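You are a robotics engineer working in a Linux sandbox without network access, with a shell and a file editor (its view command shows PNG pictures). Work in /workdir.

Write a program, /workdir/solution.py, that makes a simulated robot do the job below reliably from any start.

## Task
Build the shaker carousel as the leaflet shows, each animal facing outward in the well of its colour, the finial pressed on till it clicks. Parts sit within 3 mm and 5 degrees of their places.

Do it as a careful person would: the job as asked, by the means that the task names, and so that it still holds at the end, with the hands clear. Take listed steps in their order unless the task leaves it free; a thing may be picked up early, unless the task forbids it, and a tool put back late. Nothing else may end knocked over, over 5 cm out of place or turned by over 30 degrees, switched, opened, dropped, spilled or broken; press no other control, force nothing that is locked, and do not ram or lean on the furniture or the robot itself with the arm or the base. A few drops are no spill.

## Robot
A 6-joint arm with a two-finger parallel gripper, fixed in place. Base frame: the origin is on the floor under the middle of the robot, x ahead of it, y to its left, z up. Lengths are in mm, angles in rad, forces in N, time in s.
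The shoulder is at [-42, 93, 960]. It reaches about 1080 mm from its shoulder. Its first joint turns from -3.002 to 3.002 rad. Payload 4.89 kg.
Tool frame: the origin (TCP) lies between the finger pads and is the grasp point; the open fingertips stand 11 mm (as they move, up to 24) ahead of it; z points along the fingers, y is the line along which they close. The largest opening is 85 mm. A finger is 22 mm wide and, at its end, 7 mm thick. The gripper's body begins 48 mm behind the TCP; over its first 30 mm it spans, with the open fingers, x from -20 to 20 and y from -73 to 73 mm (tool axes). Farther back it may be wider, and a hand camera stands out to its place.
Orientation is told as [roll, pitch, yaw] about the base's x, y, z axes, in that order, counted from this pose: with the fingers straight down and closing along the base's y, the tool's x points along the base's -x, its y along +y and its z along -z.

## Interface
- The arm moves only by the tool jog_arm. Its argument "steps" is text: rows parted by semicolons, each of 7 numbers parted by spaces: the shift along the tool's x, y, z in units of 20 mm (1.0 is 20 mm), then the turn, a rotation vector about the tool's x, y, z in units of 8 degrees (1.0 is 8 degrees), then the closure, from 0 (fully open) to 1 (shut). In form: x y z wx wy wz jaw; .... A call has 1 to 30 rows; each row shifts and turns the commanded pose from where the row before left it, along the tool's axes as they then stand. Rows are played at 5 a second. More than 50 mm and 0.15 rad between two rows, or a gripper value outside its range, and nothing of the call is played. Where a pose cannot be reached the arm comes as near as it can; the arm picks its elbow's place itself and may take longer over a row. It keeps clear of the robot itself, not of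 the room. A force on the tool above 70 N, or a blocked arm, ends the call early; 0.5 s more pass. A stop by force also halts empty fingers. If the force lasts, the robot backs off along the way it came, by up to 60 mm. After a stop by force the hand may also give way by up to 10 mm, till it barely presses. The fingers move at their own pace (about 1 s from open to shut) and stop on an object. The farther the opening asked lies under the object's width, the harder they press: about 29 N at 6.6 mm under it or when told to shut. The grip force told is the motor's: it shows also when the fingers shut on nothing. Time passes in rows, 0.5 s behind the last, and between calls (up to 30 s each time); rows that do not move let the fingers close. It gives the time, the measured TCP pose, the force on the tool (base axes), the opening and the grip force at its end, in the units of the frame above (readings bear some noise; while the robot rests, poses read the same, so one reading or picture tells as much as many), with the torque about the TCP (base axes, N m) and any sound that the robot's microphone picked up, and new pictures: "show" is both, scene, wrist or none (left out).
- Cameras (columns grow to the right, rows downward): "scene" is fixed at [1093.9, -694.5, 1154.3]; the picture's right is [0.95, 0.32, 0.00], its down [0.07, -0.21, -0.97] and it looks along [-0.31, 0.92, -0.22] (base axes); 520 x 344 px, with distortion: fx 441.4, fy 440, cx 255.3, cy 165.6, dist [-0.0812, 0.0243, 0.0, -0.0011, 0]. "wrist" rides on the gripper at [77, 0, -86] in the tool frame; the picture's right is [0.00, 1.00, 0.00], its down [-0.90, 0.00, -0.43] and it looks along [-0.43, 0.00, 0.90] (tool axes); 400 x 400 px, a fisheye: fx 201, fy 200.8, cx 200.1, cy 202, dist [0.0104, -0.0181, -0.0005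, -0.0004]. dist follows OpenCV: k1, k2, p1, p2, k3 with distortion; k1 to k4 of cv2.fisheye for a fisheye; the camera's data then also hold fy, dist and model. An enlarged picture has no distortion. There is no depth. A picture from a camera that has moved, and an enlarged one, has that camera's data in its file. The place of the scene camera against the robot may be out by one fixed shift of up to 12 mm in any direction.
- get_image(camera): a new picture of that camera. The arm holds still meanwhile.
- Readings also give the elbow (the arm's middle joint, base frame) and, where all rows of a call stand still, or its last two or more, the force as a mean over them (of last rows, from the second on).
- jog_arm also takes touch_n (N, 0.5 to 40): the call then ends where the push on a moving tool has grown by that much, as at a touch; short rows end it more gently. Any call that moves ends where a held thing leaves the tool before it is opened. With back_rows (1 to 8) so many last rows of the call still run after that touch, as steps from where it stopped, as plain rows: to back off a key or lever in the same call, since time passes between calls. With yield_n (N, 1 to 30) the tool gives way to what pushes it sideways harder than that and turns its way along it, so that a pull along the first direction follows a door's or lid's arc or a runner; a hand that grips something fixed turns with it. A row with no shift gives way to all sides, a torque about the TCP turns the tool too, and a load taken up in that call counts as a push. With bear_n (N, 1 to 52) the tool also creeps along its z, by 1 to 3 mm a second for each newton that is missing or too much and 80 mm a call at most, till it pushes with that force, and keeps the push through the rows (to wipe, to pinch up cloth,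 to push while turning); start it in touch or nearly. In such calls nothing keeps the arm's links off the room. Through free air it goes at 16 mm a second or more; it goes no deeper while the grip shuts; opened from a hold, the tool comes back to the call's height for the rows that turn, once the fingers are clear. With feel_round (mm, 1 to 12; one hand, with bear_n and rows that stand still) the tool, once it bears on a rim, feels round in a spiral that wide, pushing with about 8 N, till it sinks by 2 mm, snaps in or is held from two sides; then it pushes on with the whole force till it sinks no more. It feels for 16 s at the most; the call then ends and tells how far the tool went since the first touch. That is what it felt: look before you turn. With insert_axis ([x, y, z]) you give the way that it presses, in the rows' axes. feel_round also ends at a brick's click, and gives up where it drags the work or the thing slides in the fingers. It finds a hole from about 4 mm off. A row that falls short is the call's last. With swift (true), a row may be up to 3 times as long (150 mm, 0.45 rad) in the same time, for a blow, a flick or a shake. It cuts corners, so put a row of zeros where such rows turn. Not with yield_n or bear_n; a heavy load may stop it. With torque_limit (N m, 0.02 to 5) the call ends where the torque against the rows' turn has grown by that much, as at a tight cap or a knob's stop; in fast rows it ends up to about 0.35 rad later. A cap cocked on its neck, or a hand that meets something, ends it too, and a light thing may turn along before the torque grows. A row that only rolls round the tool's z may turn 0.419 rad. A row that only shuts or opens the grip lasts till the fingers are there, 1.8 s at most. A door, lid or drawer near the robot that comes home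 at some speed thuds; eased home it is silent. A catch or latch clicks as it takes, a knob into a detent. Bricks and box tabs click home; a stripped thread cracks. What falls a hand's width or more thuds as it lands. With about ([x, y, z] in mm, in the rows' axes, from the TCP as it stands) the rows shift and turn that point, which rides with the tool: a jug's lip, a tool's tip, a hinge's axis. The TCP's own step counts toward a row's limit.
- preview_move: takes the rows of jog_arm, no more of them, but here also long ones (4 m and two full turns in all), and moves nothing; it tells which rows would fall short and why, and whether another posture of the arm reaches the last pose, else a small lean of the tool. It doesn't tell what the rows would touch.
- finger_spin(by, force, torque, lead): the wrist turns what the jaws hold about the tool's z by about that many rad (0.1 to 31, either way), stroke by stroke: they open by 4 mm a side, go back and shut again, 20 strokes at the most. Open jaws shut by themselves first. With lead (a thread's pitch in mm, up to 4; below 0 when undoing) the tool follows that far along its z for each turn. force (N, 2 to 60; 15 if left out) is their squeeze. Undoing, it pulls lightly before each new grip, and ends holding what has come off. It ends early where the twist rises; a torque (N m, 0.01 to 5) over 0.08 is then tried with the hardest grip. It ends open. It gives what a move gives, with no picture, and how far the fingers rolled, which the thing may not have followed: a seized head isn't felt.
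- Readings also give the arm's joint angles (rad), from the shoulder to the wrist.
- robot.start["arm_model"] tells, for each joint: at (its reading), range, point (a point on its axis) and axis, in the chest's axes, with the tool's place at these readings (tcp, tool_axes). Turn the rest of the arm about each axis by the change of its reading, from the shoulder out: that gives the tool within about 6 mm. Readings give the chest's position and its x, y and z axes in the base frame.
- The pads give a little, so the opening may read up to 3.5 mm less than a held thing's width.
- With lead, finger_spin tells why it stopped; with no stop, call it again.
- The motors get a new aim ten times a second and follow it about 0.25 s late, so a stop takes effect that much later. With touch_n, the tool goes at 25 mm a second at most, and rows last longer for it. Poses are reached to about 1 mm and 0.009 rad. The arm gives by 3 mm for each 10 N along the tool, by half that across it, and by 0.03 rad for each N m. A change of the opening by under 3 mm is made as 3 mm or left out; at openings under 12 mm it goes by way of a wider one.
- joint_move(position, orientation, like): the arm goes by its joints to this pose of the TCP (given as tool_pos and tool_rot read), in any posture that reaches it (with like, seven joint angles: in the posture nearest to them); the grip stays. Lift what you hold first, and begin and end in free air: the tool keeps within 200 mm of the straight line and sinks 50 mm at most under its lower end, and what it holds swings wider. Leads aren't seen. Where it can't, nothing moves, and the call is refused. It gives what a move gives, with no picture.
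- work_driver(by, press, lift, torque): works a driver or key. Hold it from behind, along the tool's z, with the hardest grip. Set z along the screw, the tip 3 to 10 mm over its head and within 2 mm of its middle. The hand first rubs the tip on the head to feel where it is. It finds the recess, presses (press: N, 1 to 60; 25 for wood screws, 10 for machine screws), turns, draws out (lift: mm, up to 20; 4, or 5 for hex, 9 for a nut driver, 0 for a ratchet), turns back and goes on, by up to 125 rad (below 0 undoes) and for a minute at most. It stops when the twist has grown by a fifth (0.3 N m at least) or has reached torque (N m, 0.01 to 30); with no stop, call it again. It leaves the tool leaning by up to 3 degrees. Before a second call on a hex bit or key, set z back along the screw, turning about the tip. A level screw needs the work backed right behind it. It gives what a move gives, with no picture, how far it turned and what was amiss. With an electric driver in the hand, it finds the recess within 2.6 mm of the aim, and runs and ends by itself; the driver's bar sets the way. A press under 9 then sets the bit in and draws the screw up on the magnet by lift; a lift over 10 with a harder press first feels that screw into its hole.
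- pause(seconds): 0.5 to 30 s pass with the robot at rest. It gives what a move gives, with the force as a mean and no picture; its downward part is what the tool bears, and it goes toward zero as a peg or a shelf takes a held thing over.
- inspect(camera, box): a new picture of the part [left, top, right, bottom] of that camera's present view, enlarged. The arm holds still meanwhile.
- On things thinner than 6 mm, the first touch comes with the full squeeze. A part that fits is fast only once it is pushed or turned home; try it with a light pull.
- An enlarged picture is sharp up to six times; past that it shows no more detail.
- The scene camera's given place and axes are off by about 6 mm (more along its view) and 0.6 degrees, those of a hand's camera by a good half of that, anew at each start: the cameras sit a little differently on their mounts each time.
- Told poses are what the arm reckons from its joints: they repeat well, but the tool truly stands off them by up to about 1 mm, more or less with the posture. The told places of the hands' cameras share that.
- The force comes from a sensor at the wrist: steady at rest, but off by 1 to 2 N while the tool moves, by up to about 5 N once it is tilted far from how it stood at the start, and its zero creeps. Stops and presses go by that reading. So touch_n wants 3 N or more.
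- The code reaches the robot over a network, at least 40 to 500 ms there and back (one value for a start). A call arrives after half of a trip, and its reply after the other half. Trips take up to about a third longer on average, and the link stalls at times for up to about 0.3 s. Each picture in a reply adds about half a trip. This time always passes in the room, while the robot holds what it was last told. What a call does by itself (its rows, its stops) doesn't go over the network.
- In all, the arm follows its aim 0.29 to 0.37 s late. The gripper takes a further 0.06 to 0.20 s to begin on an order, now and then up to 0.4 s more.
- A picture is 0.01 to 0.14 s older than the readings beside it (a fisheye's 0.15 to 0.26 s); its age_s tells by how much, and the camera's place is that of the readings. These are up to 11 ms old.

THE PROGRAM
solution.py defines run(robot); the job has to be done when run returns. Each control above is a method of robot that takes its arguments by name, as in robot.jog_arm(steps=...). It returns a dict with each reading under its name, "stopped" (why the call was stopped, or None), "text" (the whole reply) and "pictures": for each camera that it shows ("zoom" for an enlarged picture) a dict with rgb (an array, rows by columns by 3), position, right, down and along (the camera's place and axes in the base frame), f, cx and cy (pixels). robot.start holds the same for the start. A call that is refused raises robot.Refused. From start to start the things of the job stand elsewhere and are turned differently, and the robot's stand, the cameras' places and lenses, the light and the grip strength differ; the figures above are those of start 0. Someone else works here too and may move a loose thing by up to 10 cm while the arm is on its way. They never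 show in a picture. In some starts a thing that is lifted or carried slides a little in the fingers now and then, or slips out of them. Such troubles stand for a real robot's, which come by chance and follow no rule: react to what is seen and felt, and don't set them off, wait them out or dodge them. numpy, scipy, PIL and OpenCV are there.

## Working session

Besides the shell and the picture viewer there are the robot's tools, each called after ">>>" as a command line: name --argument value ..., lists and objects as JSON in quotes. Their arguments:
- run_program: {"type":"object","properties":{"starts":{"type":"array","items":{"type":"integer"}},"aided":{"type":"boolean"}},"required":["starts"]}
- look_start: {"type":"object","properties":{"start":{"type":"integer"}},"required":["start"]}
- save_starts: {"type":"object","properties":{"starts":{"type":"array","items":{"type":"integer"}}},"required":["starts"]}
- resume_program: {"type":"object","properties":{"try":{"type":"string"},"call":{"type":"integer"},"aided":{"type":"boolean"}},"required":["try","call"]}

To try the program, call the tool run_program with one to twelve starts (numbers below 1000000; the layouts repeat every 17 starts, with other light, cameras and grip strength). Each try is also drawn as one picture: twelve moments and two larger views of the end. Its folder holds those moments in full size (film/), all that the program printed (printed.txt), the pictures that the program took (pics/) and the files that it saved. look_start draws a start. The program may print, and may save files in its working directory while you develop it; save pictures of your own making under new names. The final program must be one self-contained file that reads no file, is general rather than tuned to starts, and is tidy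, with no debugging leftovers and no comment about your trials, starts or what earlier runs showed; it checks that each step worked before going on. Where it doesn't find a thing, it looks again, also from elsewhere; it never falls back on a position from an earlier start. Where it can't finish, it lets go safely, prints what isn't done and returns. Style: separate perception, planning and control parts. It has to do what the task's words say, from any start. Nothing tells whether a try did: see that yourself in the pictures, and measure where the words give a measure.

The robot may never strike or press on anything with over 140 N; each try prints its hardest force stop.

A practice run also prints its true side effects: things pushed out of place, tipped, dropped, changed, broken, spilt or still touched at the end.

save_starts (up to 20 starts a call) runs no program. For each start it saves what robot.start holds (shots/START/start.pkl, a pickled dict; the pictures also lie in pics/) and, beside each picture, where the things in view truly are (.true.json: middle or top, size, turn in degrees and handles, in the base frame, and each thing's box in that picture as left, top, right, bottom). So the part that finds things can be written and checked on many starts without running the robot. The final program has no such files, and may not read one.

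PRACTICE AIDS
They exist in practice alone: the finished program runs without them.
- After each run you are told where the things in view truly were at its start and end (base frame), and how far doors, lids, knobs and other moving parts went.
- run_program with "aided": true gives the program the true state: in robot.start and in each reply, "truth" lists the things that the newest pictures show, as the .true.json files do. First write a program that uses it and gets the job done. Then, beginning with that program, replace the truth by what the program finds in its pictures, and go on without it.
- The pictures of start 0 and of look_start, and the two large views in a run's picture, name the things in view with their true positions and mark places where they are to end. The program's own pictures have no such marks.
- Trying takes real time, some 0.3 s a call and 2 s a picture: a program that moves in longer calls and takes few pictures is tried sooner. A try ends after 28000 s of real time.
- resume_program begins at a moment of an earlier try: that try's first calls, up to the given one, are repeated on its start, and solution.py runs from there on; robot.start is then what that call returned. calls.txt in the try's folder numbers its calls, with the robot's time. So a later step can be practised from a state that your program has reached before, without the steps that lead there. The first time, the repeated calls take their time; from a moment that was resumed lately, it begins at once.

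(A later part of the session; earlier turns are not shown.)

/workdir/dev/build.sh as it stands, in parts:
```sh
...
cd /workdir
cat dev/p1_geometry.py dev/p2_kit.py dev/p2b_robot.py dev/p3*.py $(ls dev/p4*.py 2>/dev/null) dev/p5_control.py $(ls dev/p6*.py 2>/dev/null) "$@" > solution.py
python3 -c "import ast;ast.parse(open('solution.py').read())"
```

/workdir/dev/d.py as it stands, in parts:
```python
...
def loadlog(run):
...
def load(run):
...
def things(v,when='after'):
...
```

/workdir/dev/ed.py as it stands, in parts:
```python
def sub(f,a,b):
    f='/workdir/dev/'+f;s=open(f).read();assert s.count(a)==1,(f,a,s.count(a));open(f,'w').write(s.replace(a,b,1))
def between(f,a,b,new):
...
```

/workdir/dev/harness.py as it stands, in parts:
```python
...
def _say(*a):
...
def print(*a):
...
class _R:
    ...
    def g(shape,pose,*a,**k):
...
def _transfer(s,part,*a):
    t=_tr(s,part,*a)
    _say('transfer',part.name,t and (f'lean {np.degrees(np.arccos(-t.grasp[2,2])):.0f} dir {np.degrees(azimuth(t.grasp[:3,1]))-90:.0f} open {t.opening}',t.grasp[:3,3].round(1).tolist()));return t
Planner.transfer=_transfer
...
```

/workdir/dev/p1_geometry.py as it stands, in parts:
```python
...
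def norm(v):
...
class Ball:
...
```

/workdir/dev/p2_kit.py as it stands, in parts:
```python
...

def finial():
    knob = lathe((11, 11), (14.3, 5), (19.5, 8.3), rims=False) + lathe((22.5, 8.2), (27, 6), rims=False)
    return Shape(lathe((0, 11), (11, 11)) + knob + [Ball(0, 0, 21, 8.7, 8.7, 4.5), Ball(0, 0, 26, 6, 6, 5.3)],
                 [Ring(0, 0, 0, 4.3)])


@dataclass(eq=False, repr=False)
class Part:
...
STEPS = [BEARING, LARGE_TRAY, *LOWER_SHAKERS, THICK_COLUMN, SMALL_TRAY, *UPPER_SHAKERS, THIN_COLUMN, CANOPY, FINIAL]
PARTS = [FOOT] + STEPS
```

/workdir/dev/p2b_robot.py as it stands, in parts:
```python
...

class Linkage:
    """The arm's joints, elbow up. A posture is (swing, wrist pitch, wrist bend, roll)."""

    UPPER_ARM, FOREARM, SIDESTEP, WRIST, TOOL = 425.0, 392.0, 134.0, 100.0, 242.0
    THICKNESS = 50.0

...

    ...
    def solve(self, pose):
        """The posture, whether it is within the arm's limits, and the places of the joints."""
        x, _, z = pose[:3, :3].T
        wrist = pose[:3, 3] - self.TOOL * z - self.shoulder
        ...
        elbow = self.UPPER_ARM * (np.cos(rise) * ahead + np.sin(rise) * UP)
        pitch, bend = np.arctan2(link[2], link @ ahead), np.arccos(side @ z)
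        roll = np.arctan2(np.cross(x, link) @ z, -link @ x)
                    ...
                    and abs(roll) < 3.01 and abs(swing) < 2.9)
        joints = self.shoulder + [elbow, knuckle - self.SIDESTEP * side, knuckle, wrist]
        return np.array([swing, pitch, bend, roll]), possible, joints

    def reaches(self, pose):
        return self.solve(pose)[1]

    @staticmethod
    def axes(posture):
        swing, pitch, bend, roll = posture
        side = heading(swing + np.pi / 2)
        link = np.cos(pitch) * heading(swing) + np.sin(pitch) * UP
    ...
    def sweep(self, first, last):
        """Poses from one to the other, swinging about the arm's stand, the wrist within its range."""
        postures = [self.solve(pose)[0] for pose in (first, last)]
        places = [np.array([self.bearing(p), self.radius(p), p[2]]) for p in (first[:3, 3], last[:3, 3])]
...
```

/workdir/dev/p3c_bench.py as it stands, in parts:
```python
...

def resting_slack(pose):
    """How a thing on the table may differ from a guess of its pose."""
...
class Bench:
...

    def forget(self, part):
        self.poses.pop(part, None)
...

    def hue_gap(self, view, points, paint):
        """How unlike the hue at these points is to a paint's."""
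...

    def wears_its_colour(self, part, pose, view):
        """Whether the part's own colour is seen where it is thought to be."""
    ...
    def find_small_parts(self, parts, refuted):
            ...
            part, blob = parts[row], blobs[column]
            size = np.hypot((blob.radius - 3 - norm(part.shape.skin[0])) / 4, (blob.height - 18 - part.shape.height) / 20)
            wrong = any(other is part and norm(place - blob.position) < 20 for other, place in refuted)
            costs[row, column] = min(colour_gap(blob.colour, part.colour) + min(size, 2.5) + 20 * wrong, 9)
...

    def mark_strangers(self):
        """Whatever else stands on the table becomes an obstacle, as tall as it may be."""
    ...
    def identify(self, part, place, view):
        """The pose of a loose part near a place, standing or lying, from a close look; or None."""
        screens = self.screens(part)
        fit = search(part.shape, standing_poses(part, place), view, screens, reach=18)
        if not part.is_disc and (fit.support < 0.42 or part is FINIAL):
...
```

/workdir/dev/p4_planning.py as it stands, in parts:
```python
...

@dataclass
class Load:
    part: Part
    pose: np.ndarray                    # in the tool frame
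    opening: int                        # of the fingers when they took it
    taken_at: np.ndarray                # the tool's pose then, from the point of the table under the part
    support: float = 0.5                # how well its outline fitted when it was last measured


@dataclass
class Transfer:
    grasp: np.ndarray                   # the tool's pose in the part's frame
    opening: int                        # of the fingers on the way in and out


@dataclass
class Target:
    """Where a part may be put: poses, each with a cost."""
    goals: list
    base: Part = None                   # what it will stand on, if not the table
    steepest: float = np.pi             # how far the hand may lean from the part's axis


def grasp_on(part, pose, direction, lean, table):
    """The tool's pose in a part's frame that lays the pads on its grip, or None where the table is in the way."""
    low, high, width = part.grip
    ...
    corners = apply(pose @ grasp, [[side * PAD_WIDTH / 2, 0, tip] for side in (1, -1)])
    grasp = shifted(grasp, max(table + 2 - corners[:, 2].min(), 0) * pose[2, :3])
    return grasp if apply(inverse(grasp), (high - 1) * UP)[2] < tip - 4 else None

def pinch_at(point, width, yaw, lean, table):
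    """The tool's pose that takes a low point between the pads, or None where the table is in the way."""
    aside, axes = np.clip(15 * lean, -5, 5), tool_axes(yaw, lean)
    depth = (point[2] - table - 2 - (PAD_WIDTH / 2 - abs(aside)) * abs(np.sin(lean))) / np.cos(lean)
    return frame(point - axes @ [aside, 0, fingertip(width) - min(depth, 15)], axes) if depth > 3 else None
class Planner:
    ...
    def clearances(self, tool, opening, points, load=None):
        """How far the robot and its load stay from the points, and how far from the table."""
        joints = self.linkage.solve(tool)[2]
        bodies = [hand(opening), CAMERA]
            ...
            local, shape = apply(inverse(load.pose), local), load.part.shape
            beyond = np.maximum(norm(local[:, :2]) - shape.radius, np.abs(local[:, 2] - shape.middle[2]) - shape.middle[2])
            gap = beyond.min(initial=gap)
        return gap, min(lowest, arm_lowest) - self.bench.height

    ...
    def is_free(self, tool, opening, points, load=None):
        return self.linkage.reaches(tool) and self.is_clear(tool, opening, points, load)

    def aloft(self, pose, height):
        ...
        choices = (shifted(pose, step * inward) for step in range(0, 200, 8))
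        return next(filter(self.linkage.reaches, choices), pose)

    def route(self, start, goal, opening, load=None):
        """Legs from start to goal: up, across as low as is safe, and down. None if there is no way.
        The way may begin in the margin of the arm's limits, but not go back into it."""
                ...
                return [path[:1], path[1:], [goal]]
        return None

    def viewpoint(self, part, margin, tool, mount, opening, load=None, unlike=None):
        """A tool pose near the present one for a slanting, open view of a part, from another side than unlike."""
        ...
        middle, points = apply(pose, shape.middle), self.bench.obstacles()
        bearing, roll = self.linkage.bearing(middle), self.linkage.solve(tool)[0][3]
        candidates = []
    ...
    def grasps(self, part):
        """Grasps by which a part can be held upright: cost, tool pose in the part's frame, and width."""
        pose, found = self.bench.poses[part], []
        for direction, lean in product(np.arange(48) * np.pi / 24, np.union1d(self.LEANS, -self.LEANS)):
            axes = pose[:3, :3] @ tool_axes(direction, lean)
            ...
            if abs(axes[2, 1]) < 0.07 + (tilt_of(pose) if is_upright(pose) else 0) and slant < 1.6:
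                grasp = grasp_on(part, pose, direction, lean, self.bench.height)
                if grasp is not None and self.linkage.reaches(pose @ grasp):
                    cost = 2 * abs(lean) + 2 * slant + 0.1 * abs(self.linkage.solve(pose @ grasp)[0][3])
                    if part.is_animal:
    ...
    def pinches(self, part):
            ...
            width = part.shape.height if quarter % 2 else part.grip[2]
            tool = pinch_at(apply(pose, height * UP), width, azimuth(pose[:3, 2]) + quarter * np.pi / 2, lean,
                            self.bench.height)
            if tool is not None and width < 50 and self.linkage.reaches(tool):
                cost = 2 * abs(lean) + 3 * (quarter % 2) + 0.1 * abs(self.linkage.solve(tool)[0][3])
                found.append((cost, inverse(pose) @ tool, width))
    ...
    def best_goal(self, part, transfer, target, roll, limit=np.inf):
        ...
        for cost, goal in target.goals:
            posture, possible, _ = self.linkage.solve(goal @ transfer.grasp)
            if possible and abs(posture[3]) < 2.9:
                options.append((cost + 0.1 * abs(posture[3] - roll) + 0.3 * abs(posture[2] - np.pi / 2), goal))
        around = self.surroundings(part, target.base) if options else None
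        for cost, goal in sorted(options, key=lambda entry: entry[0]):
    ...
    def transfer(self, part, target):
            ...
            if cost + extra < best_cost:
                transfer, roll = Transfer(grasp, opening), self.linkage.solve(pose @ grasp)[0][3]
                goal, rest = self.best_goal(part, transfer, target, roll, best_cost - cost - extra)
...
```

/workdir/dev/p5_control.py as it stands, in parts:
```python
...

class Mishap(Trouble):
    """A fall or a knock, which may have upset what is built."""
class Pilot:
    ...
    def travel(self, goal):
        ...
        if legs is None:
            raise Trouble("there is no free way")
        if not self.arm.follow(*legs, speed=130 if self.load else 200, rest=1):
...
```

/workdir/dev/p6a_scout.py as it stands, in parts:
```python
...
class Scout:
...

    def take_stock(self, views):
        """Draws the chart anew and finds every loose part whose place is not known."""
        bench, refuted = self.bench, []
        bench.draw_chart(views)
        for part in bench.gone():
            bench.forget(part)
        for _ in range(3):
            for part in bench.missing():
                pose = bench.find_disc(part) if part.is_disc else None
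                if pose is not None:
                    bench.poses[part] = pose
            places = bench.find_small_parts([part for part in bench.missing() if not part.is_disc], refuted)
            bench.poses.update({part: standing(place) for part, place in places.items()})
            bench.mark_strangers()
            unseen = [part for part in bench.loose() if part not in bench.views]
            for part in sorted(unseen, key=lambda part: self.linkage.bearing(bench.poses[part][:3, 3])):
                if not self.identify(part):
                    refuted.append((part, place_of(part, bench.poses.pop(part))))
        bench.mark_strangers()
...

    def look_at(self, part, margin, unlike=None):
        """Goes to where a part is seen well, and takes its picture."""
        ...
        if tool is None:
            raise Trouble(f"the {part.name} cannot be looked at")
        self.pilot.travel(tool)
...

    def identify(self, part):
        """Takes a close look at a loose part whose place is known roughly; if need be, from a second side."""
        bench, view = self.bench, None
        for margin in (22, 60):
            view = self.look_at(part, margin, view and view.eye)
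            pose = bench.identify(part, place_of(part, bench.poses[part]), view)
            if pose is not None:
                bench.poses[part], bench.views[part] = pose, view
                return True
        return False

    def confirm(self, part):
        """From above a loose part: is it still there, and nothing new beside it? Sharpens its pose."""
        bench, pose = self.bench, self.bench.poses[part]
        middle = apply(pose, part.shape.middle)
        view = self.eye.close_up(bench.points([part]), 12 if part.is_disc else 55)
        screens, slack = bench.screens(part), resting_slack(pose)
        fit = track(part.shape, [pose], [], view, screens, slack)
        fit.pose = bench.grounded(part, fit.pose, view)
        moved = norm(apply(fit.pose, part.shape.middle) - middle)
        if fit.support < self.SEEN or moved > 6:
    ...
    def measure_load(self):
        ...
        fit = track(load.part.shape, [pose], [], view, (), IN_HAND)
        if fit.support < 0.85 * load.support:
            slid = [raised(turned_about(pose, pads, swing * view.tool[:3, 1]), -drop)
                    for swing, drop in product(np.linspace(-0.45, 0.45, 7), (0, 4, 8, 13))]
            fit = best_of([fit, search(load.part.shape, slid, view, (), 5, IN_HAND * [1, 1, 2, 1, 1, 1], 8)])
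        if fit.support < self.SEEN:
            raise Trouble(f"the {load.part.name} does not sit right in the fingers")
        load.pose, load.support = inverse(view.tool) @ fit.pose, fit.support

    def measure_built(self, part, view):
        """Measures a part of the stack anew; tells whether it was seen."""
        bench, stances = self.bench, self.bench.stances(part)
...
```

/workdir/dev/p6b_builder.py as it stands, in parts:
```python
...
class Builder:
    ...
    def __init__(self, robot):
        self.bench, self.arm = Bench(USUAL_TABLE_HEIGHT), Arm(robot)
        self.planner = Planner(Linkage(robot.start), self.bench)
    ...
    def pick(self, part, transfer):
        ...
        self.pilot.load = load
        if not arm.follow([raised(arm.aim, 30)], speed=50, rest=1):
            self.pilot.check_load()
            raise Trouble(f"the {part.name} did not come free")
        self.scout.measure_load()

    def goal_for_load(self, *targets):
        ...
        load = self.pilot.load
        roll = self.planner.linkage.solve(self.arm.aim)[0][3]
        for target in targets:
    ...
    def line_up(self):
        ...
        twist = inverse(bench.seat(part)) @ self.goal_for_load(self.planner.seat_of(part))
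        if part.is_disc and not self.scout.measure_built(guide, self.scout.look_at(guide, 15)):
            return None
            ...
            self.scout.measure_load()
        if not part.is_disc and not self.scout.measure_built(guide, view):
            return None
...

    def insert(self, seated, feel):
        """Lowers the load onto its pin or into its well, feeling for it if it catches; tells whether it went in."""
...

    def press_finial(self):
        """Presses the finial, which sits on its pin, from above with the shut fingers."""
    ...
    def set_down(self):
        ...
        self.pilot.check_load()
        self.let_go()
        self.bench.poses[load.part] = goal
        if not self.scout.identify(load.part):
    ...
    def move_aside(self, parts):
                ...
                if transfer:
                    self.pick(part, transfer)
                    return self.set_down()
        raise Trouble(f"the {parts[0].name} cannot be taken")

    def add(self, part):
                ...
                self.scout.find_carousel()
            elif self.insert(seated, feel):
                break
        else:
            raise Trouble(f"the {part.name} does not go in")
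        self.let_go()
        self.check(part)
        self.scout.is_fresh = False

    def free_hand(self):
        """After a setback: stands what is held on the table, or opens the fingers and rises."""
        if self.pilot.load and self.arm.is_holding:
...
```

```bash
cd /workdir; dev/lg 020_start41 "430 p126" 14; dev/sh 020_start41 127,128,113,114 1.0 4
```

```text
[431 p127] identify finial sup 0.07 at [1160.1 -376.8 740.5] d [14. -7.5 0. ] rot [ 0. -0. -0.]
[431 p127] identify finial sup 0.21 at [1176.6 -369.3 753.6] d [33.1 15. 0. ] rot [11.6 -9.3 1.4]
[433 p128] identify finial sup 0.07 at [1107.6 -382.2 740.5] d [-38.4 -12.8 -0. ] rot [0. 0. 0.]
[433 p128] identify finial sup 0.34 at [1212.4 -333.9 752.9] d [61.1 21.2 -0.7] rot [-30.3 -12.5 -3.5]
[433 p128] === add finial
[433 p128] transfer finial None
[433 p128] transfer finial None
[433 p128] transfer finial None
[433 p128] TROUBLE the finial cannot be taken
[460 p140] === add finial
[460 p140] transfer finial None
[460 p140] transfer finial None
[460 p140] transfer finial None
[460 p140] TROUBLE the finial cannot be taken
```

View /workdir/tmp/a.png

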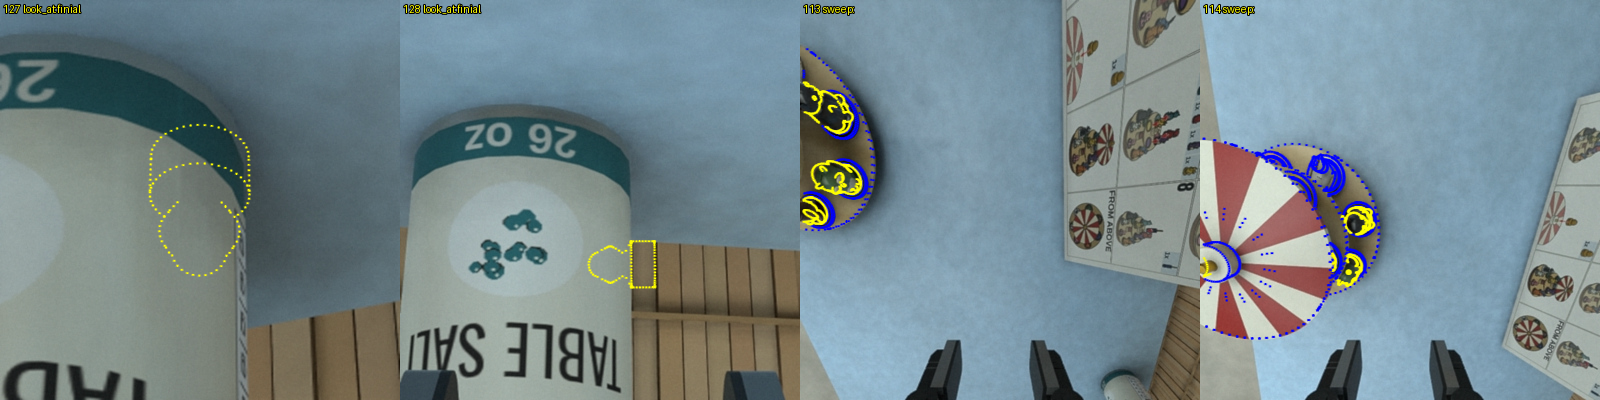

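```bash
cd /workdir/dev; cp -r /workdir/dev /workdir/tmp/dev_020; python3 - <<'E'
from ed import *
# ---- linkage
between('p2b_robot.py','class Linkage:','    UPPER_ARM,','''@dataclass
class Posture:
    swing: float
    pitch: float                        # of the wrist
    bend: float
    roll: float
    span: float                         # from the shoulder to the wrist
    joints: np.ndarray                  # their places, from the elbow on

    @property
    def angles(self):
        return np.array([self.swing, self.pitch, self.bend, self.roll])

    @property
    def room(self):
        """How far the arm is from the nearest of its limits: 0 is at the limit, 1 is a safe margin."""
        rooms = [2.95 - abs(self.swing), 1.63 - abs(self.pitch - 0.275), 1.27 - abs(self.bend - np.pi / 2),
                 3.05 - abs(self.roll)]
        return min(min(rooms) / 0.05, (816 - self.span) / 8, (self.span - 290) / 8)


class Linkage:
    """The arm's joints, elbow up."""

''')
sub('p2b_robot.py','''        """The posture, whether it is within the arm's limits, and the places of the joints."""
''','')
between('p2b_robot.py','        pitch, bend = np.arctan2','    @staticmethod','''        joints = self.shoulder + [elbow, knuckle - self.SIDESTEP * side, knuckle, wrist]
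        return Posture(swing, np.arctan2(link[2], link @ ahead), np.arccos(side @ z),
                       np.arctan2(np.cross(x, link) @ z, -link @ x), span, joints)

    def reaches(self, pose, room=1.0):
        return self.solve(pose).room > room

''')
sub('p2b_robot.py','''    def axes(posture):
        swing, pitch, bend, roll = posture
''','''    def axes(swing, pitch, bend, roll):
''')
between('p2b_robot.py','        postures = [self.solve',None,'''        angles = [self.solve(pose).angles for pose in (first, last)]
        places = [np.array([self.bearing(p), self.radius(p), p[2]]) for p in (first[:3, 3], last[:3, 3])]
        count = int(max(norm(last[:3, 3] - first[:3, 3]) / 15, np.abs(angles[1] - angles[0]).max() / 0.1)) + 2
        return [frame(self.point(*place), self.axes(*turns))
                for place, turns in zip(np.linspace(*places, count), np.linspace(*angles, count))]
''')
# ---- planner
f='p4_planning.py'
sub(f,'self.linkage.solve(tool)[2]','self.linkage.solve(tool).joints')
sub(f,'return self.linkage.reaches(tool) and self.is_clear(','return self.linkage.reaches(tool, 2.0) and self.is_clear(')
sub(f,'return next(filter(self.linkage.reaches, choices), pose)','return next((choice for choice in choices if self.linkage.solve(choice).span < 808), pose)')
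between(f,'        """Legs from start to goal','        return None\n\n    def viewpoint','''        """Legs from start to goal: up, across as low as is safe, and down. None if there is no way."""
        points = self.bench.obstacles()
        for height in np.arange(min(start[2, 3], goal[2, 3]), self.bench.height + 520, 20):
            ends = self.aloft(start, height), self.aloft(goal, height)
            path = [self.aloft(pose, 0) for pose in self.linkage.sweep(*ends)]
            if (all(self.linkage.reaches(pose, 0.2) for pose in path)
                    and all(self.is_clear(pose, opening, points, load) for pose in path[1:])):
                return [path[:1], path[1:], [goal]]
''')
sub(f,'self.linkage.bearing(middle), self.linkage.solve(tool)[0][3]','self.linkage.bearing(middle), self.linkage.solve(tool).roll')
sub(f,'0.1 * abs(self.linkage.solve(pose @ grasp)[0][3])','0.1 * abs(self.linkage.solve(pose @ grasp).roll)')
sub(f,'0.1 * abs(self.linkage.solve(tool)[0][3])','0.1 * abs(self.linkage.solve(tool).roll)')
sub(f,'Transfer(grasp, opening), self.linkage.solve(pose @ grasp)[0][3]','Transfer(grasp, opening), self.linkage.solve(pose @ grasp).roll')
between(f,'            posture, possible, _ =','        around = self.surroundings(part, target.base)','''            posture = self.linkage.solve(goal @ transfer.grasp)
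            if posture.room > 1 and abs(posture.roll) < 2.9:
                options.append((cost + 0.1 * abs(posture.roll - roll) + 0.3 * abs(posture.bend - np.pi / 2), goal))
''')
sub(f,'def grasp_on(part, pose, direction, lean, table):','def grasp_on(part, pose, direction, lean, ground):')
sub(f,'on its grip, or None where the table is in the way','on its grip, or None where the ground is in the way')
sub(f,'max(table + 2 - corners','max(ground + 2 - corners')
sub(f,'def pinch_at(point, width, yaw, lean, table):','def pinch_at(point, width, yaw, lean, ground):')
sub(f,'between the pads, or None where the table is in the way','between the pads, or None where the ground is in the way')
sub(f,'(point[2] - table - 2 -','(point[2] - ground - 2 -')
sub(f,'''        pose, found = self.bench.poses[part], []
        for direction, lean''','''        pose, ground, found = self.bench.poses[part], self.bench.ground(part), []
        for direction, lean''')
sub(f,'grasp_on(part, pose, direction, lean, self.bench.height)','grasp_on(part, pose, direction, lean, ground)')
sub(f,'''        pose, found = self.bench.poses[part], []
        for quarter, lean''','''        pose, ground, found = self.bench.poses[part], self.bench.ground(part), []
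        for quarter, lean''')
sub(f,'''quarter * np.pi / 2, lean,
                            self.bench.height)''','''quarter * np.pi / 2, lean, ground)''')
sub('p6b_builder.py','self.planner.linkage.solve(self.arm.aim)[0][3]','self.planner.linkage.solve(self.arm.aim).roll')
sub('harness.py','np.arccos(-t.grasp[2,2])','np.arccos(np.clip(-t.grasp[2,2],-1,1))')
E
cd /workdir; cat > tmp/g3.py <<'E'
import sys;sys.path.insert(0,'/workdir/dev')
from d import *
def fin(s,zs=1):
    knob = lathe((11*zs, 11*s), (14.3*zs, 5), (19.5, 8.3*s), rims=False) + lathe((22.5, 8.2*s), (27, 6*s), rims=False)
    return Shape(lathe((0, 11*s), (11*zs, 11*s)) + knob + [Ball(0, 0, 21, 8.7*s, 8.7*s, 4.5), Ball(0, 0, 26, 6*s, 6*s, 5.3)],[Ring(0, 0, 0, 4.3)])
Ds=[loadlog(os.path.basename(r)) for r in sorted(glob.glob('/workdir/runs/019*')+glob.glob('/workdir/runs/020*')) if os.path.exists(r+'/log.pkl')]
for s,zs in ((1,1),(.99,1),(.985,1),(.985,.95)):
    sh=fin(s,zs);out=[]
    for D in Ds:
        for i,v in enumerate(D['views']):
            if v.tag=='measure_load:finial':
                l0=v.e['before']['load'][1];f=track(sh,[v.tool@l0],[],v,(),IN_HAND)
                c=[x for x in D['views'][:i] if x.tag=='confirm:finial'][-1];pc=things(c)[FINIAL];g=track(sh,[pc],[],c,(),np.array([10,10,1.5,.2,.2,.4]))
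                out.append([*(inverse(v.tool)@f.pose-l0)[:3,3],f.support,(g.pose-pc)[2,3],apply(pc,sh.skin)[:,2].min()-v.e['before']['height'],g.support])
    print(s,zs,np.mean(out,0),np.std(out,0))
E
python3 tmp/g3.py
```

```text
bash:  4929 Killed                     python3 tmp/g3.py
```

```bash
cd /workdir; free -g | head -2; nproc; python3 - <<'E'
s=open('tmp/g3.py').read()
s=s.replace("Ds=[loadlog(os.path.basename(r)) for r in","def sm(r):\n    D=loadlog(r);return dict(views=[v for v in D['views'] if 'finial' in v.tag])\nDs=[sm(os.path.basename(r)) for r in")
open('tmp/g3.py','w').write(s)
E
python3 tmp/g3.py
```

```text
               total        used        free      shared  buff/cache   available
Mem:               3           0           3           0           0           3
2
1 1 [-0.56  0.07  0.14  0.57 -2.09 -1.08  0.55] [0.69 0.51 0.54 0.02 0.56 1.05 0.05]
0.99 1 [-0.36  0.04 -0.22  0.56 -1.41 -0.98  0.55] [0.62 0.5  0.49 0.03 0.61 1.05 0.04]
0.985 1 [-0.27  0.01 -0.37  0.56 -0.99 -0.92  0.55] [0.6  0.51 0.54 0.03 0.64 1.05 0.05]
0.985 0.95 [-0.09 -0.01 -0.72  0.57 -1.01 -0.83  0.55] [0.58 0.52 0.49 0.03 0.85 1.07 0.03]
```

```bash
cd /workdir/dev; python3 - <<'E'
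from ed import *
between('p2_kit.py','def finial():','@dataclass(eq','''def finial():
    knob = lathe((11, 10.9), (14.3, 5), (19.5, 8.2), rims=False) + lathe((22.5, 8.1), (27, 5.9), rims=False)
    return Shape(lathe((0, 10.9), (11, 10.9)) + knob + [Ball(0, 0, 21, 8.6, 8.6, 4.5), Ball(0, 0, 26, 5.9, 5.9, 5.3)],
                 [Ring(0, 0, 0, 4.3)])


''')
sub('p2_kit.py','PARTS = [FOOT] + STEPS\n','''PARTS = [FOOT] + STEPS
DECKS = {FOOT: 20.0, LARGE_TRAY: WELL_FLOOR, SMALL_TRAY: WELL_FLOOR, CANOPY: 13.0}     # where a fallen thing may rest
''')
f='p3c_bench.py'
between(f,'def resting_slack(pose):','USUAL_TABLE','')
sub(f,'''    def forget(self, part):''','''    def ground(self, part):
        """The level on which a loose part rests."""
        level = place_of(part, self.poses[part])[2]
        return level if level > self.height + 4 else self.height

    def stands_on_table(self, pose):
        return is_upright(pose) and pose[2, 3] < self.height + 2

    def slack(self, pose):
        """How a loose thing may differ from a guess of its pose."""
        return STANDS if self.stands_on_table(pose) else np.array([10, 10, 1.5, 0.2, 0.2, 0.4])

    def forget(self, part):''')
between(f,'    def hue_gap(self','    def wears_its','''    def hue_gaps(self, hues, paint):
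        """How unlike these hues are to a paint's; up to about 2 is alike."""
        known = hue(150 * np.array(paint))
        return norm((hues - self.hue - known) / ([0.14, 0.06] + 0.3 * np.abs(known)))

    def hue_gap(self, view, points, paint):
        return self.hue_gaps(np.median(hue(view.colours(points)), 0), paint)

''')
sub(f,'''    def mark_strangers(self):''','''    def find_on_discs(self, part, refuted):
        """The place on a disc where the chart's pictures best show a small part's colour, or None."""
        best, best_score = None, 0.3
        for disc in filter(self.poses.__contains__, DECKS):
            steps = np.arange(-disc.shape.radius, disc.shape.radius, 5)
            grid = np.dstack(np.meshgrid(steps, steps, [DECKS[disc]]))
            places = apply(self.poses[disc], grid)
            points = places.reshape(-1, 3) + min(part.shape.height / 2, 14) * UP
            alike, seen = np.zeros((2, len(points)))
            for view in (sight.view for sight in self.chart.sights):
                shown = view.shows(points, self.screens())
                alike += shown * np.exp(-self.hue_gaps(hue(view.colours(points)), part.colour) ** 2 / 2)
                seen += shown
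            scores = ndimage.gaussian_filter((alike / (seen + 1)).reshape(grid.shape[:2]), 1.2)
            scores[norm(grid) > disc.shape.radius] = 0
            for other, place in refuted:
                scores[norm(places - place) < 25 * (other is part)] = 0
            if scores.max() > best_score:
                best, best_score = places.reshape(-1, 3)[scores.argmax()], scores.max()
        return best

    def mark_strangers(self):''')
between(f,'        screens = self.screens(part)\n        fit = search(part.shape, standing_poses',None,'''        screens, guesses = self.screens(part), standing_poses(part, place)
        fit = search(part.shape, guesses, view, screens, 18, self.slack(guesses[0]))
        if not part.is_disc and (fit.support < 0.42 or part is FINIAL):
            guesses = lying_poses(part, place, 10 if part.is_animal else 1, 20 if part.is_animal else 36)
            lying = search(part.shape, guesses, view, screens, 15 + part.shape.height / 4, self.slack(guesses[0]), 10)
            fit = best_of([fit, lying])
        if fit.support > 0.32 and self.wears_its_colour(part, fit.pose, view):
            return self.turn_by_colour(part, self.grounded(part, fit.pose, view), view)
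        return None

    def cross_check(self, part, pose, views):
        """The pose on which two close looks agree, or None."""
        screens = self.screens(part)
        fit = refine(part.shape, pose, views, screens, self.slack(pose) * [1, 1, 2, 1, 1, 1],
                     (5, 4, 3, 2, 1.5, 1, 0.8, 0.6, 0.6))
        agreed = fit.support > 0.3 and all(self.wears_its_colour(part, fit.pose, view) for view in views)
        return fit.pose if agreed and place_of(part, fit.pose)[2] > self.height - 5 else None
''')
f='p6a_scout.py'
between(f,'    def take_stock(self','    def look_at','''    def take_stock(self, views):
        """Draws the chart anew and finds every loose part whose place is not known: on the table or, where
        one has fallen, in its seat or on a disc."""
        bench, refuted = self.bench, []
        bench.draw_chart(views)
        for part in bench.gone():
            bench.forget(part)
        for guess in [bench.guess_on_table] * 2 + [bench.guess_on_discs] * 3 + [bench.guess_seats, bench.guess_on_table]:
            guess(refuted)
            bench.mark_strangers()
            unseen = [part for part in bench.loose() if part not in bench.views]
            for part in sorted(unseen, key=lambda part: self.linkage.bearing(bench.poses[part][:3, 3])):
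                if not self.identify(part):
                    refuted.append((part, place_of(part, bench.poses.pop(part))))
        bench.mark_strangers()
        self.is_fresh = True

''')
between(f,'    def identify(self','    def confirm','''    def identify(self, part):
        """Takes a close look at a loose part whose place is known roughly; if need be, from a second side.
        A part that does not simply stand on the table has to be seen from two sides."""
        bench, view, guess = self.bench, None, self.bench.poses[part]
        for margin in (22, 60):
            try:
                view = self.look_at(part, margin, view and view.eye)
                pose = bench.identify(part, place_of(part, guess), view)
                if pose is not None and not bench.stands_on_table(pose):
                    bench.poses[part] = pose
                    pose = bench.cross_check(part, pose, [view, self.look_at(part, 22, view.eye)])
            except NoWay:
                pose = None
            bench.poses[part] = guess if pose is None else pose
            if pose is not None:
                bench.views[part] = view
                return True
        return False

''')
sub(f,'raise Trouble(f"the {part.name} cannot be looked at")','raise NoWay(f"the {part.name} cannot be looked at")')
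sub(f,'bench.screens(part), resting_slack(pose)','bench.screens(part), bench.slack(pose)')
between(f,'        if fit.support < 0.85 * load.support:','        if fit.support < self.SEEN:\n            raise Trouble(f"the {load','''        if fit.support < 0.85 * load.support:
            turned = spun(pose, -0.35, 0, 0.35) if load.part.is_animal else [pose]
            slid = [raised(turned_about(pose, pads, swing * view.tool[:3, 1]), -drop)
                    for pose, swing, drop in product(turned, np.linspace(-0.45, 0.45, 7), (0, 4, 8, 13, 19, 26))]
            fit = best_of([fit, search(load.part.shape, slid, view, (), 5, IN_HAND * [1, 1, 2, 1, 1, 1], 8)])
''')
sub(f,'''        load.pose, load.support = inverse(view.tool) @ fit.pose, fit.support
''','''        load.pose, load.support = inverse(view.tool) @ fit.pose, fit.support
        if not load.is_secure:
            raise Trouble(f"the {load.part.name} has slid down in the fingers")
''')
sub('p4_planning.py','''when it was last measured

''','''when it was last measured

    @property
    def is_secure(self):
        """Whether the pads still reach the part's grip."""
        nearest = apply(self.pose, np.outer(self.part.grip[:2], UP))[:, 2].min()
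        return nearest < fingertip(self.part.grip[2]) - 2

''')
sub('p5_control.py','class Mishap(Trouble):','''class NoWay(Trouble):
    """The hand cannot get to where it is wanted."""


class Mishap(Trouble):''')
sub('p5_control.py','raise Trouble("there is no free way")','raise NoWay("there is no free way")')
f='p3c_bench.py'
sub(f,'''    def mark_strangers(self):''','''    def guess_on_table(self, refuted):
        """Puts the missing parts on record where the chart suggests them; a close look has to bear that out."""
        for disc in [part for part in self.missing() if part.is_disc]:
            self.suppose(disc, self.find_disc(disc))
        places = self.find_small_parts([part for part in self.missing() if not part.is_disc], refuted)
        self.poses.update({part: standing(place) for part, place in places.items()})

    def guess_on_discs(self, refuted):
        places = {part: self.find_on_discs(part, refuted) for part in self.missing() if not part.is_disc}
        self.poses.update({part: standing(place) for part, place in places.items() if place is not None})

    def guess_seats(self, refuted):
        step = next((part for part in STEPS if part not in self.built), None)
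        if step in self.missing():
            self.poses[step] = self.seat(step)

    def mark_strangers(self):''')
sub(f,'''            self.suppose(disc, self.find_disc(disc))
''','''            pose = self.find_disc(disc)
            if pose is not None:
                self.poses[disc] = pose
''')
# ---- builder
f='p6b_builder.py'
sub(f,'''        if part.is_disc and not self.scout.measure_built(guide, self.scout.look_at(guide, 15)):''','''        seen_first = part.is_disc or part is FINIAL     # from over their seats, the guide is hidden or seen edge on
        if seen_first and not self.scout.measure_built(guide, self.scout.look_at(guide, 15)):''')
sub(f,'if not part.is_disc and not self.scout.measure_built(guide, view):','if not seen_first and not self.scout.measure_built(guide, view):')
between(f,'    def insert(self','    def press_finial','''    def lower(self, seated):
        """Lowers the load gently towards its seat, till it touches something; tells whether it got there."""
        arm, part = self.arm, self.pilot.load.part
        home = -0.5 if part.is_animal else -2.5
        for height, speed in ((part.lead_in + 4, 25), (max(part.lead_in - 4, home), 5), (3, 15), (home, 5)):
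            way = seated[2, 3] + height - arm.aim[2, 3]
            if way < 0 and not arm.follow([raised(arm.aim, way)], speed=speed, touch_n=3.5 if speed < 10 else 4.5):
                self.pilot.check_load()
                break
        return arm.pose[2, 3] - seated[2, 3] < (4.5 if part is FINIAL else 2.8)

    def insert(self, seated, feel):
        """Puts the load on its pin or into its well, feeling for it if it catches; tells whether it went in."""
        arm, part = self.arm, self.pilot.load.part
        arm.follow([raised(seated, arm.aim[2, 3] - seated[2, 3])], speed=25, touch_n=5)
        if self.lower(seated) or self.lower(seated):
            return True
        if part is FINIAL:
            return self.probe(seated)
        arm.feel_for_hole(feel)
        return self.lower(seated)

    def probe(self, seated):
        """Tries the finial a little to each side of its pin; felt round for, it would swing in the fingers."""
        for aside, ahead in ((0, 1.6), (0, -1.6), (1.6, 0), (-1.6, 0), (0, 3.2), (0, -3.2)):
            beside = shifted(seated, seated[:3, :3] @ [0, aside, ahead] * [1, 1, 0])
            self.arm.follow([raised(self.arm.aim, 4)], [raised(beside, FINIAL.lead_in + 4)], speed=25)
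            if self.lower(beside):
                return True
        return False

''')
between(f,'            elif self.insert(seated, feel):','        self.let_go()\n        self.check','''            elif self.insert(seated, feel):
                break
            else:
                self.arm.follow([raised(self.arm.aim, part.lead_in + self.HOVER - (self.arm.aim - seated)[2, 3])], speed=25)
                self.pilot.check_load()
        else:
            raise Trouble(f"the {part.name} does not go in")
        if part is FINIAL and not self.arm.has_heard_click:
            self.arm.follow([raised(self.arm.aim, -12)], speed=5, touch_n=30)
''')
sub(f,'''        self.pick(part, transfer)
        for feel in''','''        self.pick(part, transfer)
        self.arm.has_heard_click = False
        for feel in''')
E
grep -n "resting_slack" p*.py; cd ..; dev/build.sh; python3 -m pyflakes solution.py 2>/dev/null; awk 'length>120{print FILENAME": "FNR": "length}' dev/p*.py
```

```text
dev/p3c_bench.py: 181: 122
dev/p4_planning.py: 84: 123
dev/p6a_scout.py: 83: 121
dev/p6b_builder.py: 187: 124
```

```bash
cd /workdir/dev; python3 - <<'E'
from ed import *
sub('p4_planning.py','return nearest < fingertip(self.part.grip[2]) - 2','return nearest < fingertip(self.part.grip[2])')
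sub('p4_planning.py','''            beyond = np.maximum(norm(local[:, :2]) - shape.radius, np.abs(local[:, 2] - shape.middle[2]) - shape.middle[2])
            gap = beyond.min(initial=gap)
''','''            beside, beyond = norm(local[:, :2]) - shape.radius, np.abs(local[:, 2] - shape.middle[2]) - shape.middle[2]
            gap = np.maximum(beside, beyond).min(initial=gap)
''')
sub('p3c_bench.py','''            size = np.hypot((blob.radius - 3 - norm(part.shape.skin[0])) / 4, (blob.height - 18 - part.shape.height) / 20)
''','''            wider, taller = blob.radius - 3 - norm(part.shape.skin[0]), blob.height - 18 - part.shape.height
            size = np.hypot(wider / 4, taller / 20)
''')
sub('p6a_scout.py','''        for guess in [bench.guess_on_table] * 2 + [bench.guess_on_discs] * 3 + [bench.guess_seats, bench.guess_on_table]:
''','''        on_table, on_discs = bench.guess_on_table, bench.guess_on_discs
        for guess in (on_table, on_table, on_discs, on_discs, on_discs, bench.guess_seat, on_table):
''')
sub('p3c_bench.py','def guess_seats(self, refuted):','def guess_seat(self, refuted):')
sub('p6b_builder.py','''                self.arm.follow([raised(self.arm.aim, part.lead_in + self.HOVER - (self.arm.aim - seated)[2, 3])], speed=25)
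''','''                self.arm.follow([raised(self.arm.aim, part.lead_in + self.HOVER)], speed=25)
''')
sub('p6b_builder.py','''        if not arm.follow([raised(arm.aim, 30)], speed=50, rest=1):
            self.pilot.check_load()
            raise Trouble(f"the {part.name} did not come free")
        self.scout.measure_load()
''','''        lifted = arm.follow([raised(arm.aim, 30)], speed=50, rest=1)
        if not lifted:
            self.pilot.check_load()
        self.scout.measure_load()
        if not lifted:
            raise Trouble(f"the {part.name} did not come up smoothly")
''')
E
cat > x_drop.py <<'E'


# ---- development only: lets parts fall on their way, to exercise the recovery ----
_travel=Pilot.travel
def _travel2(s,goal):
    ld=s.load
    if ld and ld.part.name in DROP and sys._getframe(1).f_code.co_name in('line_up','look_at'):
        R=DROP.pop(ld.part.name);legs=s.planner.route(s.arm.aim,goal,round(s.arm.opening),ld);c=s.planner.bench.poses[FOOT][:3,3]
        d=[norm(((p@ld.pose)[:3,3]-c)[:2]) for p in legs[1]];k=next((i for i,x in enumerate(d) if x<R),int(np.argmin(d)))
        s.arm.follow(legs[0],legs[1][:k+1],speed=130,rest=1);_say('DROP',ld.part.name,(s.arm.pose@ld.pose)[:3,3].round(),round(d[k]))
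        s.arm.set_opening(ld.opening);s.check_load()
    return _travel(s,goal)
Pilot.travel=_travel2
DROP={'bearing':70,'blue rabbit':60,'brown bear':110,'thick column':60,'red dog':70}
E
cd ..; dev/build.sh dev/harness.py dev/x_drop.py; cat dev/build.sh
```

```text
#!/bin/bash
# usage: build.sh [extra files appended after the parts]
cd /workdir
cat dev/p1_geometry.py dev/p2_kit.py dev/p2b_robot.py dev/p3*.py $(ls dev/p4*.py 2>/dev/null) dev/p5_control.py $(ls dev/p6*.py 2>/dev/null) "$@" > solution.py
python3 -c "import ast;ast.parse(open('solution.py').read())"
```

>>> run_program --starts '[45,46,47,48]' --aided true

```text
start 45: the program ran to its end; ended at 757 s after 315 calls; force stops 0; side effects: none; picture: runs/021_start45/film.png
truly, at the start (base frame, mm): carousel foot middle [479.0, 612.0, 778.0], turned -48.0 degrees; brass bearing middle [284.0, 731.0, 745.0], turned 154.0 degrees; large tray middle [377.0, 933.0, 754.0], turned 112.0 degrees; hen shaker middle [571.0, 410.0, 771.0], turned -48.0 degrees; pig shaker middle [512.0, 338.0, 761.0], turned 123.0 degrees; fox shaker middle [407.0, 458.0, 778.0], turned -66.0 degrees; rabbit shaker middle [767.0, 183.0, 776.0], turned -29.0 degrees; bear shaker middle [779.0, 270.0, 775.0], turned -27.0 degrees; owl shaker middle [655.0, 300.0, 774.0], turned -99.0 degrees; cat shaker middle [558.0, 284.0, 778.0], turned 15.0 degrees; thick column middle [346.0, 521.0, 796.0], turned -4.0 degrees; small tray middle [751.0, 532.0, 754.0], turned -59.0 degrees; hen shaker middle [668.0, 181.0, 771.0], turned -130.0 degrees; owl shaker middle [888.0, 303.0, 774.0], turned 115.0 degrees; dog shaker middle [606.0, 357.0, 778.0], turned 139.0 degrees; bear shaker middle [444.0,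 383.0, 775.0], turned 35.0 degrees
truly, at the end (base frame, mm): carousel foot middle [479.0, 612.0, 778.0], turned -48.0 degrees; brass bearing middle [434.0, 647.0, 765.0], turned 141.0 degrees; large tray middle [377.0, 933.0, 754.0], turned 112.0 degrees; hen shaker middle [260.0, 626.0, 771.0], turned -1.0 degrees; pig shaker middle [512.0, 338.0, 761.0], turned 123.0 degrees; fox shaker middle [407.0, 458.0, 778.0], turned -66.0 degrees; rabbit shaker middle [767.0, 183.0, 776.0], turned -29.0 degrees; bear shaker middle [779.0, 270.0, 775.0], turned -27.0 degrees; owl shaker middle [655.0, 300.0, 774.0], turned -99.0 degrees; cat shaker middle [558.0, 284.0, 778.0], turned 15.0 degrees; thick column middle [346.0, 521.0, 796.0], turned -4.0 degrees; small tray middle [758.0, 525.0, 754.0], turned -55.0 degrees; hen shaker middle [668.0, 181.0, 771.0], turned -130.0 degrees; owl shaker middle [888.0, 303.0, 774.0], turned 115.0 degrees; dog shaker middle [599.0, 425.0, 778.0], turned 150.0 degrees; bear shaker middle [444.0, 383.0, 775.0], turned 35.0 degrees
Setback: the bearing has slipped out of the fingers.
Setback: the fingers did not close on the bearing.
Not done: the bearing, the large tray, the white hen, the blue rabbit, the green owl, the pink pig, the brown bear, the black cat, the orange fox, the thick column, the small tray, the yellow hen, the red dog, the purple owl, the teal bear, the thin column, the canopy, the finial.

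start 46: the program ran to its end; ended at 2126 s after 1006 calls; force stops 0; side effects: none; picture: runs/021_start46/film.png
truly, at the start (base frame, mm): carousel foot middle [540.0, 601.0, 778.0], turned -31.0 degrees; brass bearing middle [288.0, 807.0, 745.0], turned -163.0 degrees; large tray middle [461.0, 907.0, 754.0], turned -44.0 degrees; hen shaker middle [715.0, 213.0, 771.0], turned -66.0 degrees; pig shaker middle [627.0, 444.0, 761.0], turned 167.0 degrees; fox shaker middle [767.0, 351.0, 778.0], turned -45.0 degrees; rabbit shaker middle [758.0, 272.0, 776.0], turned 110.0 degrees; bear shaker middle [842.0, 324.0, 775.0], turned 152.0 degrees; owl shaker middle [635.0, 306.0, 774.0], turned -82.0 degrees; cat shaker middle [667.0, 374.0, 778.0], turned -87.0 degrees; thick column middle [658.0, 708.0, 796.0], turned 35.0 degrees; small tray middle [832.0, 558.0, 754.0], turned -49.0 degrees; hen shaker middle [823.0, 209.0, 771.0], turned -8.0 degrees; owl shaker middle [924.0, 229.0, 774.0], turned -25.0 degrees; dog shaker middle [450.0, 465.0, 778.0], turned 88.0 degrees; bear shaker middle [732.0, 472.0, 775.0], turned 2.0 degrees
truly, at the end (base frame, mm): carousel foot middle [540.0, 601.0, 778.0], turned -31.0 degrees; large tray middle [540.0, 601.0, 784.0], turned -66.0 degrees; hen shaker middle [462.0, 567.0, 807.0], turned -66.0 degrees; pig shaker middle [627.0, 444.0, 761.0], turned 167.0 degrees; fox shaker middle [767.0, 351.0, 778.0], turned -45.0 degrees; rabbit shaker middle [624.0, 598.0, 815.0], turned 69.0 degrees; bear shaker middle [842.0, 324.0, 775.0], turned 152.0 degrees; owl shaker middle [635.0, 306.0, 774.0], turned -82.0 degrees; cat shaker middle [667.0, 374.0, 778.0], turned -87.0 degrees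; thick column middle [658.0, 708.0, 796.0], turned 35.0 degrees; small tray middle [832.0, 558.0, 754.0], turned -49.0 degrees; hen shaker middle [823.0, 209.0, 771.0], turned -8.0 degrees; owl shaker middle [924.0, 229.0, 774.0], turned -25.0 degrees; dog shaker middle [450.0, 465.0, 778.0], turned 88.0 degrees; bear shaker middle [732.0, 472.0, 775.0], turned 2.0 degrees; thin column middle [349.0, 762.0, 794.0], turned -82.0 degrees
Setback: the bearing has slipped out of the fingers.
Setback: the blue rabbit has slipped out of the fingers.
Setback: the blue rabbit is not to be seen.
Setback: the blue rabbit is not to be seen.
Setback: the blue rabbit is not to be seen.
Setback: the blue rabbit is not to be seen.
Setback: the blue rabbit is not to be seen.
Setback: the blue rabbit is not to be seen.
Setback: the blue rabbit is not to be seen.
Setback: the blue rabbit is not to be seen.
Setback: the blue rabbit is not to be seen.
Not done: the blue rabbit, the green owl, the pink pig, the brown bear, the black cat, the orange fox, the thick column, the small tray, the yellow hen, the red dog, the purple owl, the teal bear, the thin column, the canopy, the finial.

start 47: the program ran to its end; ended at 1829 s after 855 calls; force stops 0; side effects: none; picture: runs/021_start47/film.png
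truly, at the start (base frame, mm): carousel foot middle [747.0, 198.0, 778.0], turned 175.0 degrees; brass bearing middle [698.0, 674.0, 745.0], turned 10.0 degrees; large tray middle [814.0, 453.0, 754.0], turned -90.0 degrees; hen shaker middle [919.0, 247.0, 771.0], turned -133.0 degrees; pig shaker middle [687.0, -195.0, 761.0], turned 41.0 degrees; fox shaker middle [572.0, -147.0, 778.0], turned -169.0 degrees; rabbit shaker middle [738.0, 26.0, 776.0], turned -152.0 degrees; bear shaker middle [563.0, -42.0, 775.0], turned -129.0 degrees; owl shaker middle [903.0, -138.0, 774.0], turned 154.0 degrees; cat shaker middle [657.0, -325.0, 778.0], turned 13.0 degrees; thick column middle [563.0, 188.0, 796.0], turned 10.0 degrees; small tray middle [890.0, -8.0, 754.0], turned -92.0 degrees; hen shaker middle [804.0, -131.0, 771.0], turned 107.0 degrees; owl shaker middle [607.0, 45.0, 774.0], turned -80.0 degrees; dog shaker middle [558.0, -320.0, 778.0], turned -66.0 degrees; bear shaker middle [680.0, -90.0, 775.0], turned -159.0 degrees
truly, at the end (base frame, mm): carousel foot middle [747.0, 198.0, 778.0], turned 175.0 degrees; large tray middle [747.0, 198.0, 784.0], turned -113.0 degrees; hen shaker middle [669.0, 230.0, 807.0], turned -110.0 degrees; pig shaker middle [673.0, 158.0, 797.0], turned -62.0 degrees; fox shaker middle [732.0, 115.0, 814.0], turned -10.0 degrees; rabbit shaker middle [803.0, 135.0, 812.0], turned 43.0 degrees; bear shaker middle [832.0, 201.0, 811.0], turned 92.0 degrees; owl shaker middle [797.0, 266.0, 810.0], turned 148.0 degrees; cat shaker middle [724.0, 280.0, 814.0], turned -166.0 degrees; thick column middle [690.0, 197.0, 832.0], turned 13.0 degrees; small tray middle [890.0, -8.0, 754.0], turned -92.0 degrees; hen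 shaker middle [804.0, -131.0, 771.0], turned 107.0 degrees; owl shaker middle [607.0, 45.0, 774.0], turned -80.0 degrees; dog shaker middle [558.0, -320.0, 778.0], turned -66.0 degrees; bear shaker middle [680.0, -90.0, 775.0], turned -159.0 degrees; thin column middle [641.0, 473.0, 794.0], turned -68.0 degrees
Setback: the fingers did not close on the bearing.
Setback: the bearing has slipped out of the fingers.
Setback: the blue rabbit has slipped out of the fingers.
Setback: the blue rabbit is not to be seen.
Setback: the brown bear has slipped out of the fingers.
Setback: the thick column has slipped out of the fingers.
Setback: the thick column cannot be taken.
Setback: the thick column cannot be taken.
Setback: the thick column cannot be taken.
Setback: the thick column cannot be taken.
Setback: the thick column cannot be taken.
Setback: the thick column cannot be taken.
Setback: the thick column cannot be taken.
Setback: the thick column cannot be taken.
Setback: the thick column cannot be taken.
Not done: the thick column, the small tray, the yellow hen, the red dog, the purple owl, the teal bear, the thin column, the canopy, the finial.

start 48: the program ran to its end; ended at 597 s after 278 calls; force stops 0; side effects: none; picture: runs/021_start48/film.png
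truly, at the start (base frame, mm): carousel foot middle [471.0, 492.0, 778.0], turned 97.0 degrees; brass bearing middle [98.0, 796.0, 745.0], turned 24.0 degrees; large tray middle [291.0, 892.0, 754.0], turned -44.0 degrees; hen shaker middle [672.0, 610.0, 771.0], turned -108.0 degrees; pig shaker middle [873.0, 272.0, 761.0], turned 141.0 degrees; fox shaker middle [758.0, 189.0, 778.0], turned -93.0 degrees; rabbit shaker middle [555.0, 246.0, 776.0], turned 161.0 degrees; bear shaker middle [860.0, 150.0, 775.0], turned -21.0 degrees; owl shaker middle [713.0, 330.0, 774.0], turned 94.0 degrees; cat shaker middle [797.0, 117.0, 778.0], turned -117.0 degrees; thick column middle [294.0, 652.0, 796.0], turned 46.0 degrees; small tray middle [785.0, 452.0, 754.0], turned -50.0 degrees; hen shaker middle [580.0, 354.0, 771.0], turned -137.0 degrees; owl shaker middle [643.0, 401.0, 774.0], turned 90.0 degrees; dog shaker middle [644.0, 274.0, 778.0], turned 94.0 degrees; bear shaker middle [697.0, 236.0, 775.0], turned 28.0 degrees
truly, at the end (base frame, mm): carousel foot middle [471.0, 492.0, 778.0], turned 97.0 degrees; brass bearing middle [432.0, 549.0, 765.0], turned -6.0 degrees; large tray middle [291.0, 892.0, 754.0], turned -44.0 degrees; hen shaker middle [672.0, 610.0, 771.0], turned -108.0 degrees; pig shaker middle [873.0, 272.0, 761.0], turned 141.0 degrees; fox shaker middle [758.0, 189.0, 778.0], turned -93.0 degrees; rabbit shaker middle [555.0, 246.0, 776.0], turned 161.0 degrees; bear shaker middle [860.0, 150.0, 775.0], turned -21.0 degrees; owl shaker middle [783.0, 296.0, 774.0], turned 60.0 degrees; cat shaker middle [797.0, 117.0, 778.0], turned -117.0 degrees; thick column middle [294.0, 652.0, 796.0], turned 46.0 degrees; small tray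 middle [785.0, 452.0, 754.0], turned -50.0 degrees; hen shaker middle [580.0, 354.0, 771.0], turned -137.0 degrees; owl shaker middle [642.0, 415.0, 774.0], turned 90.0 degrees; dog shaker middle [644.0, 274.0, 778.0], turned 94.0 degrees; bear shaker middle [697.0, 236.0, 775.0], turned 28.0 degrees
Setback: the bearing has slipped out of the fingers.
Not done: the bearing, the large tray, the white hen, the blue rabbit, the green owl, the pink pig, the brown bear, the black cat, the orange fox, the thick column, the small tray, the yellow hen, the red dog, the purple owl, the teal bear, the thin column, the canopy, the finial.
```

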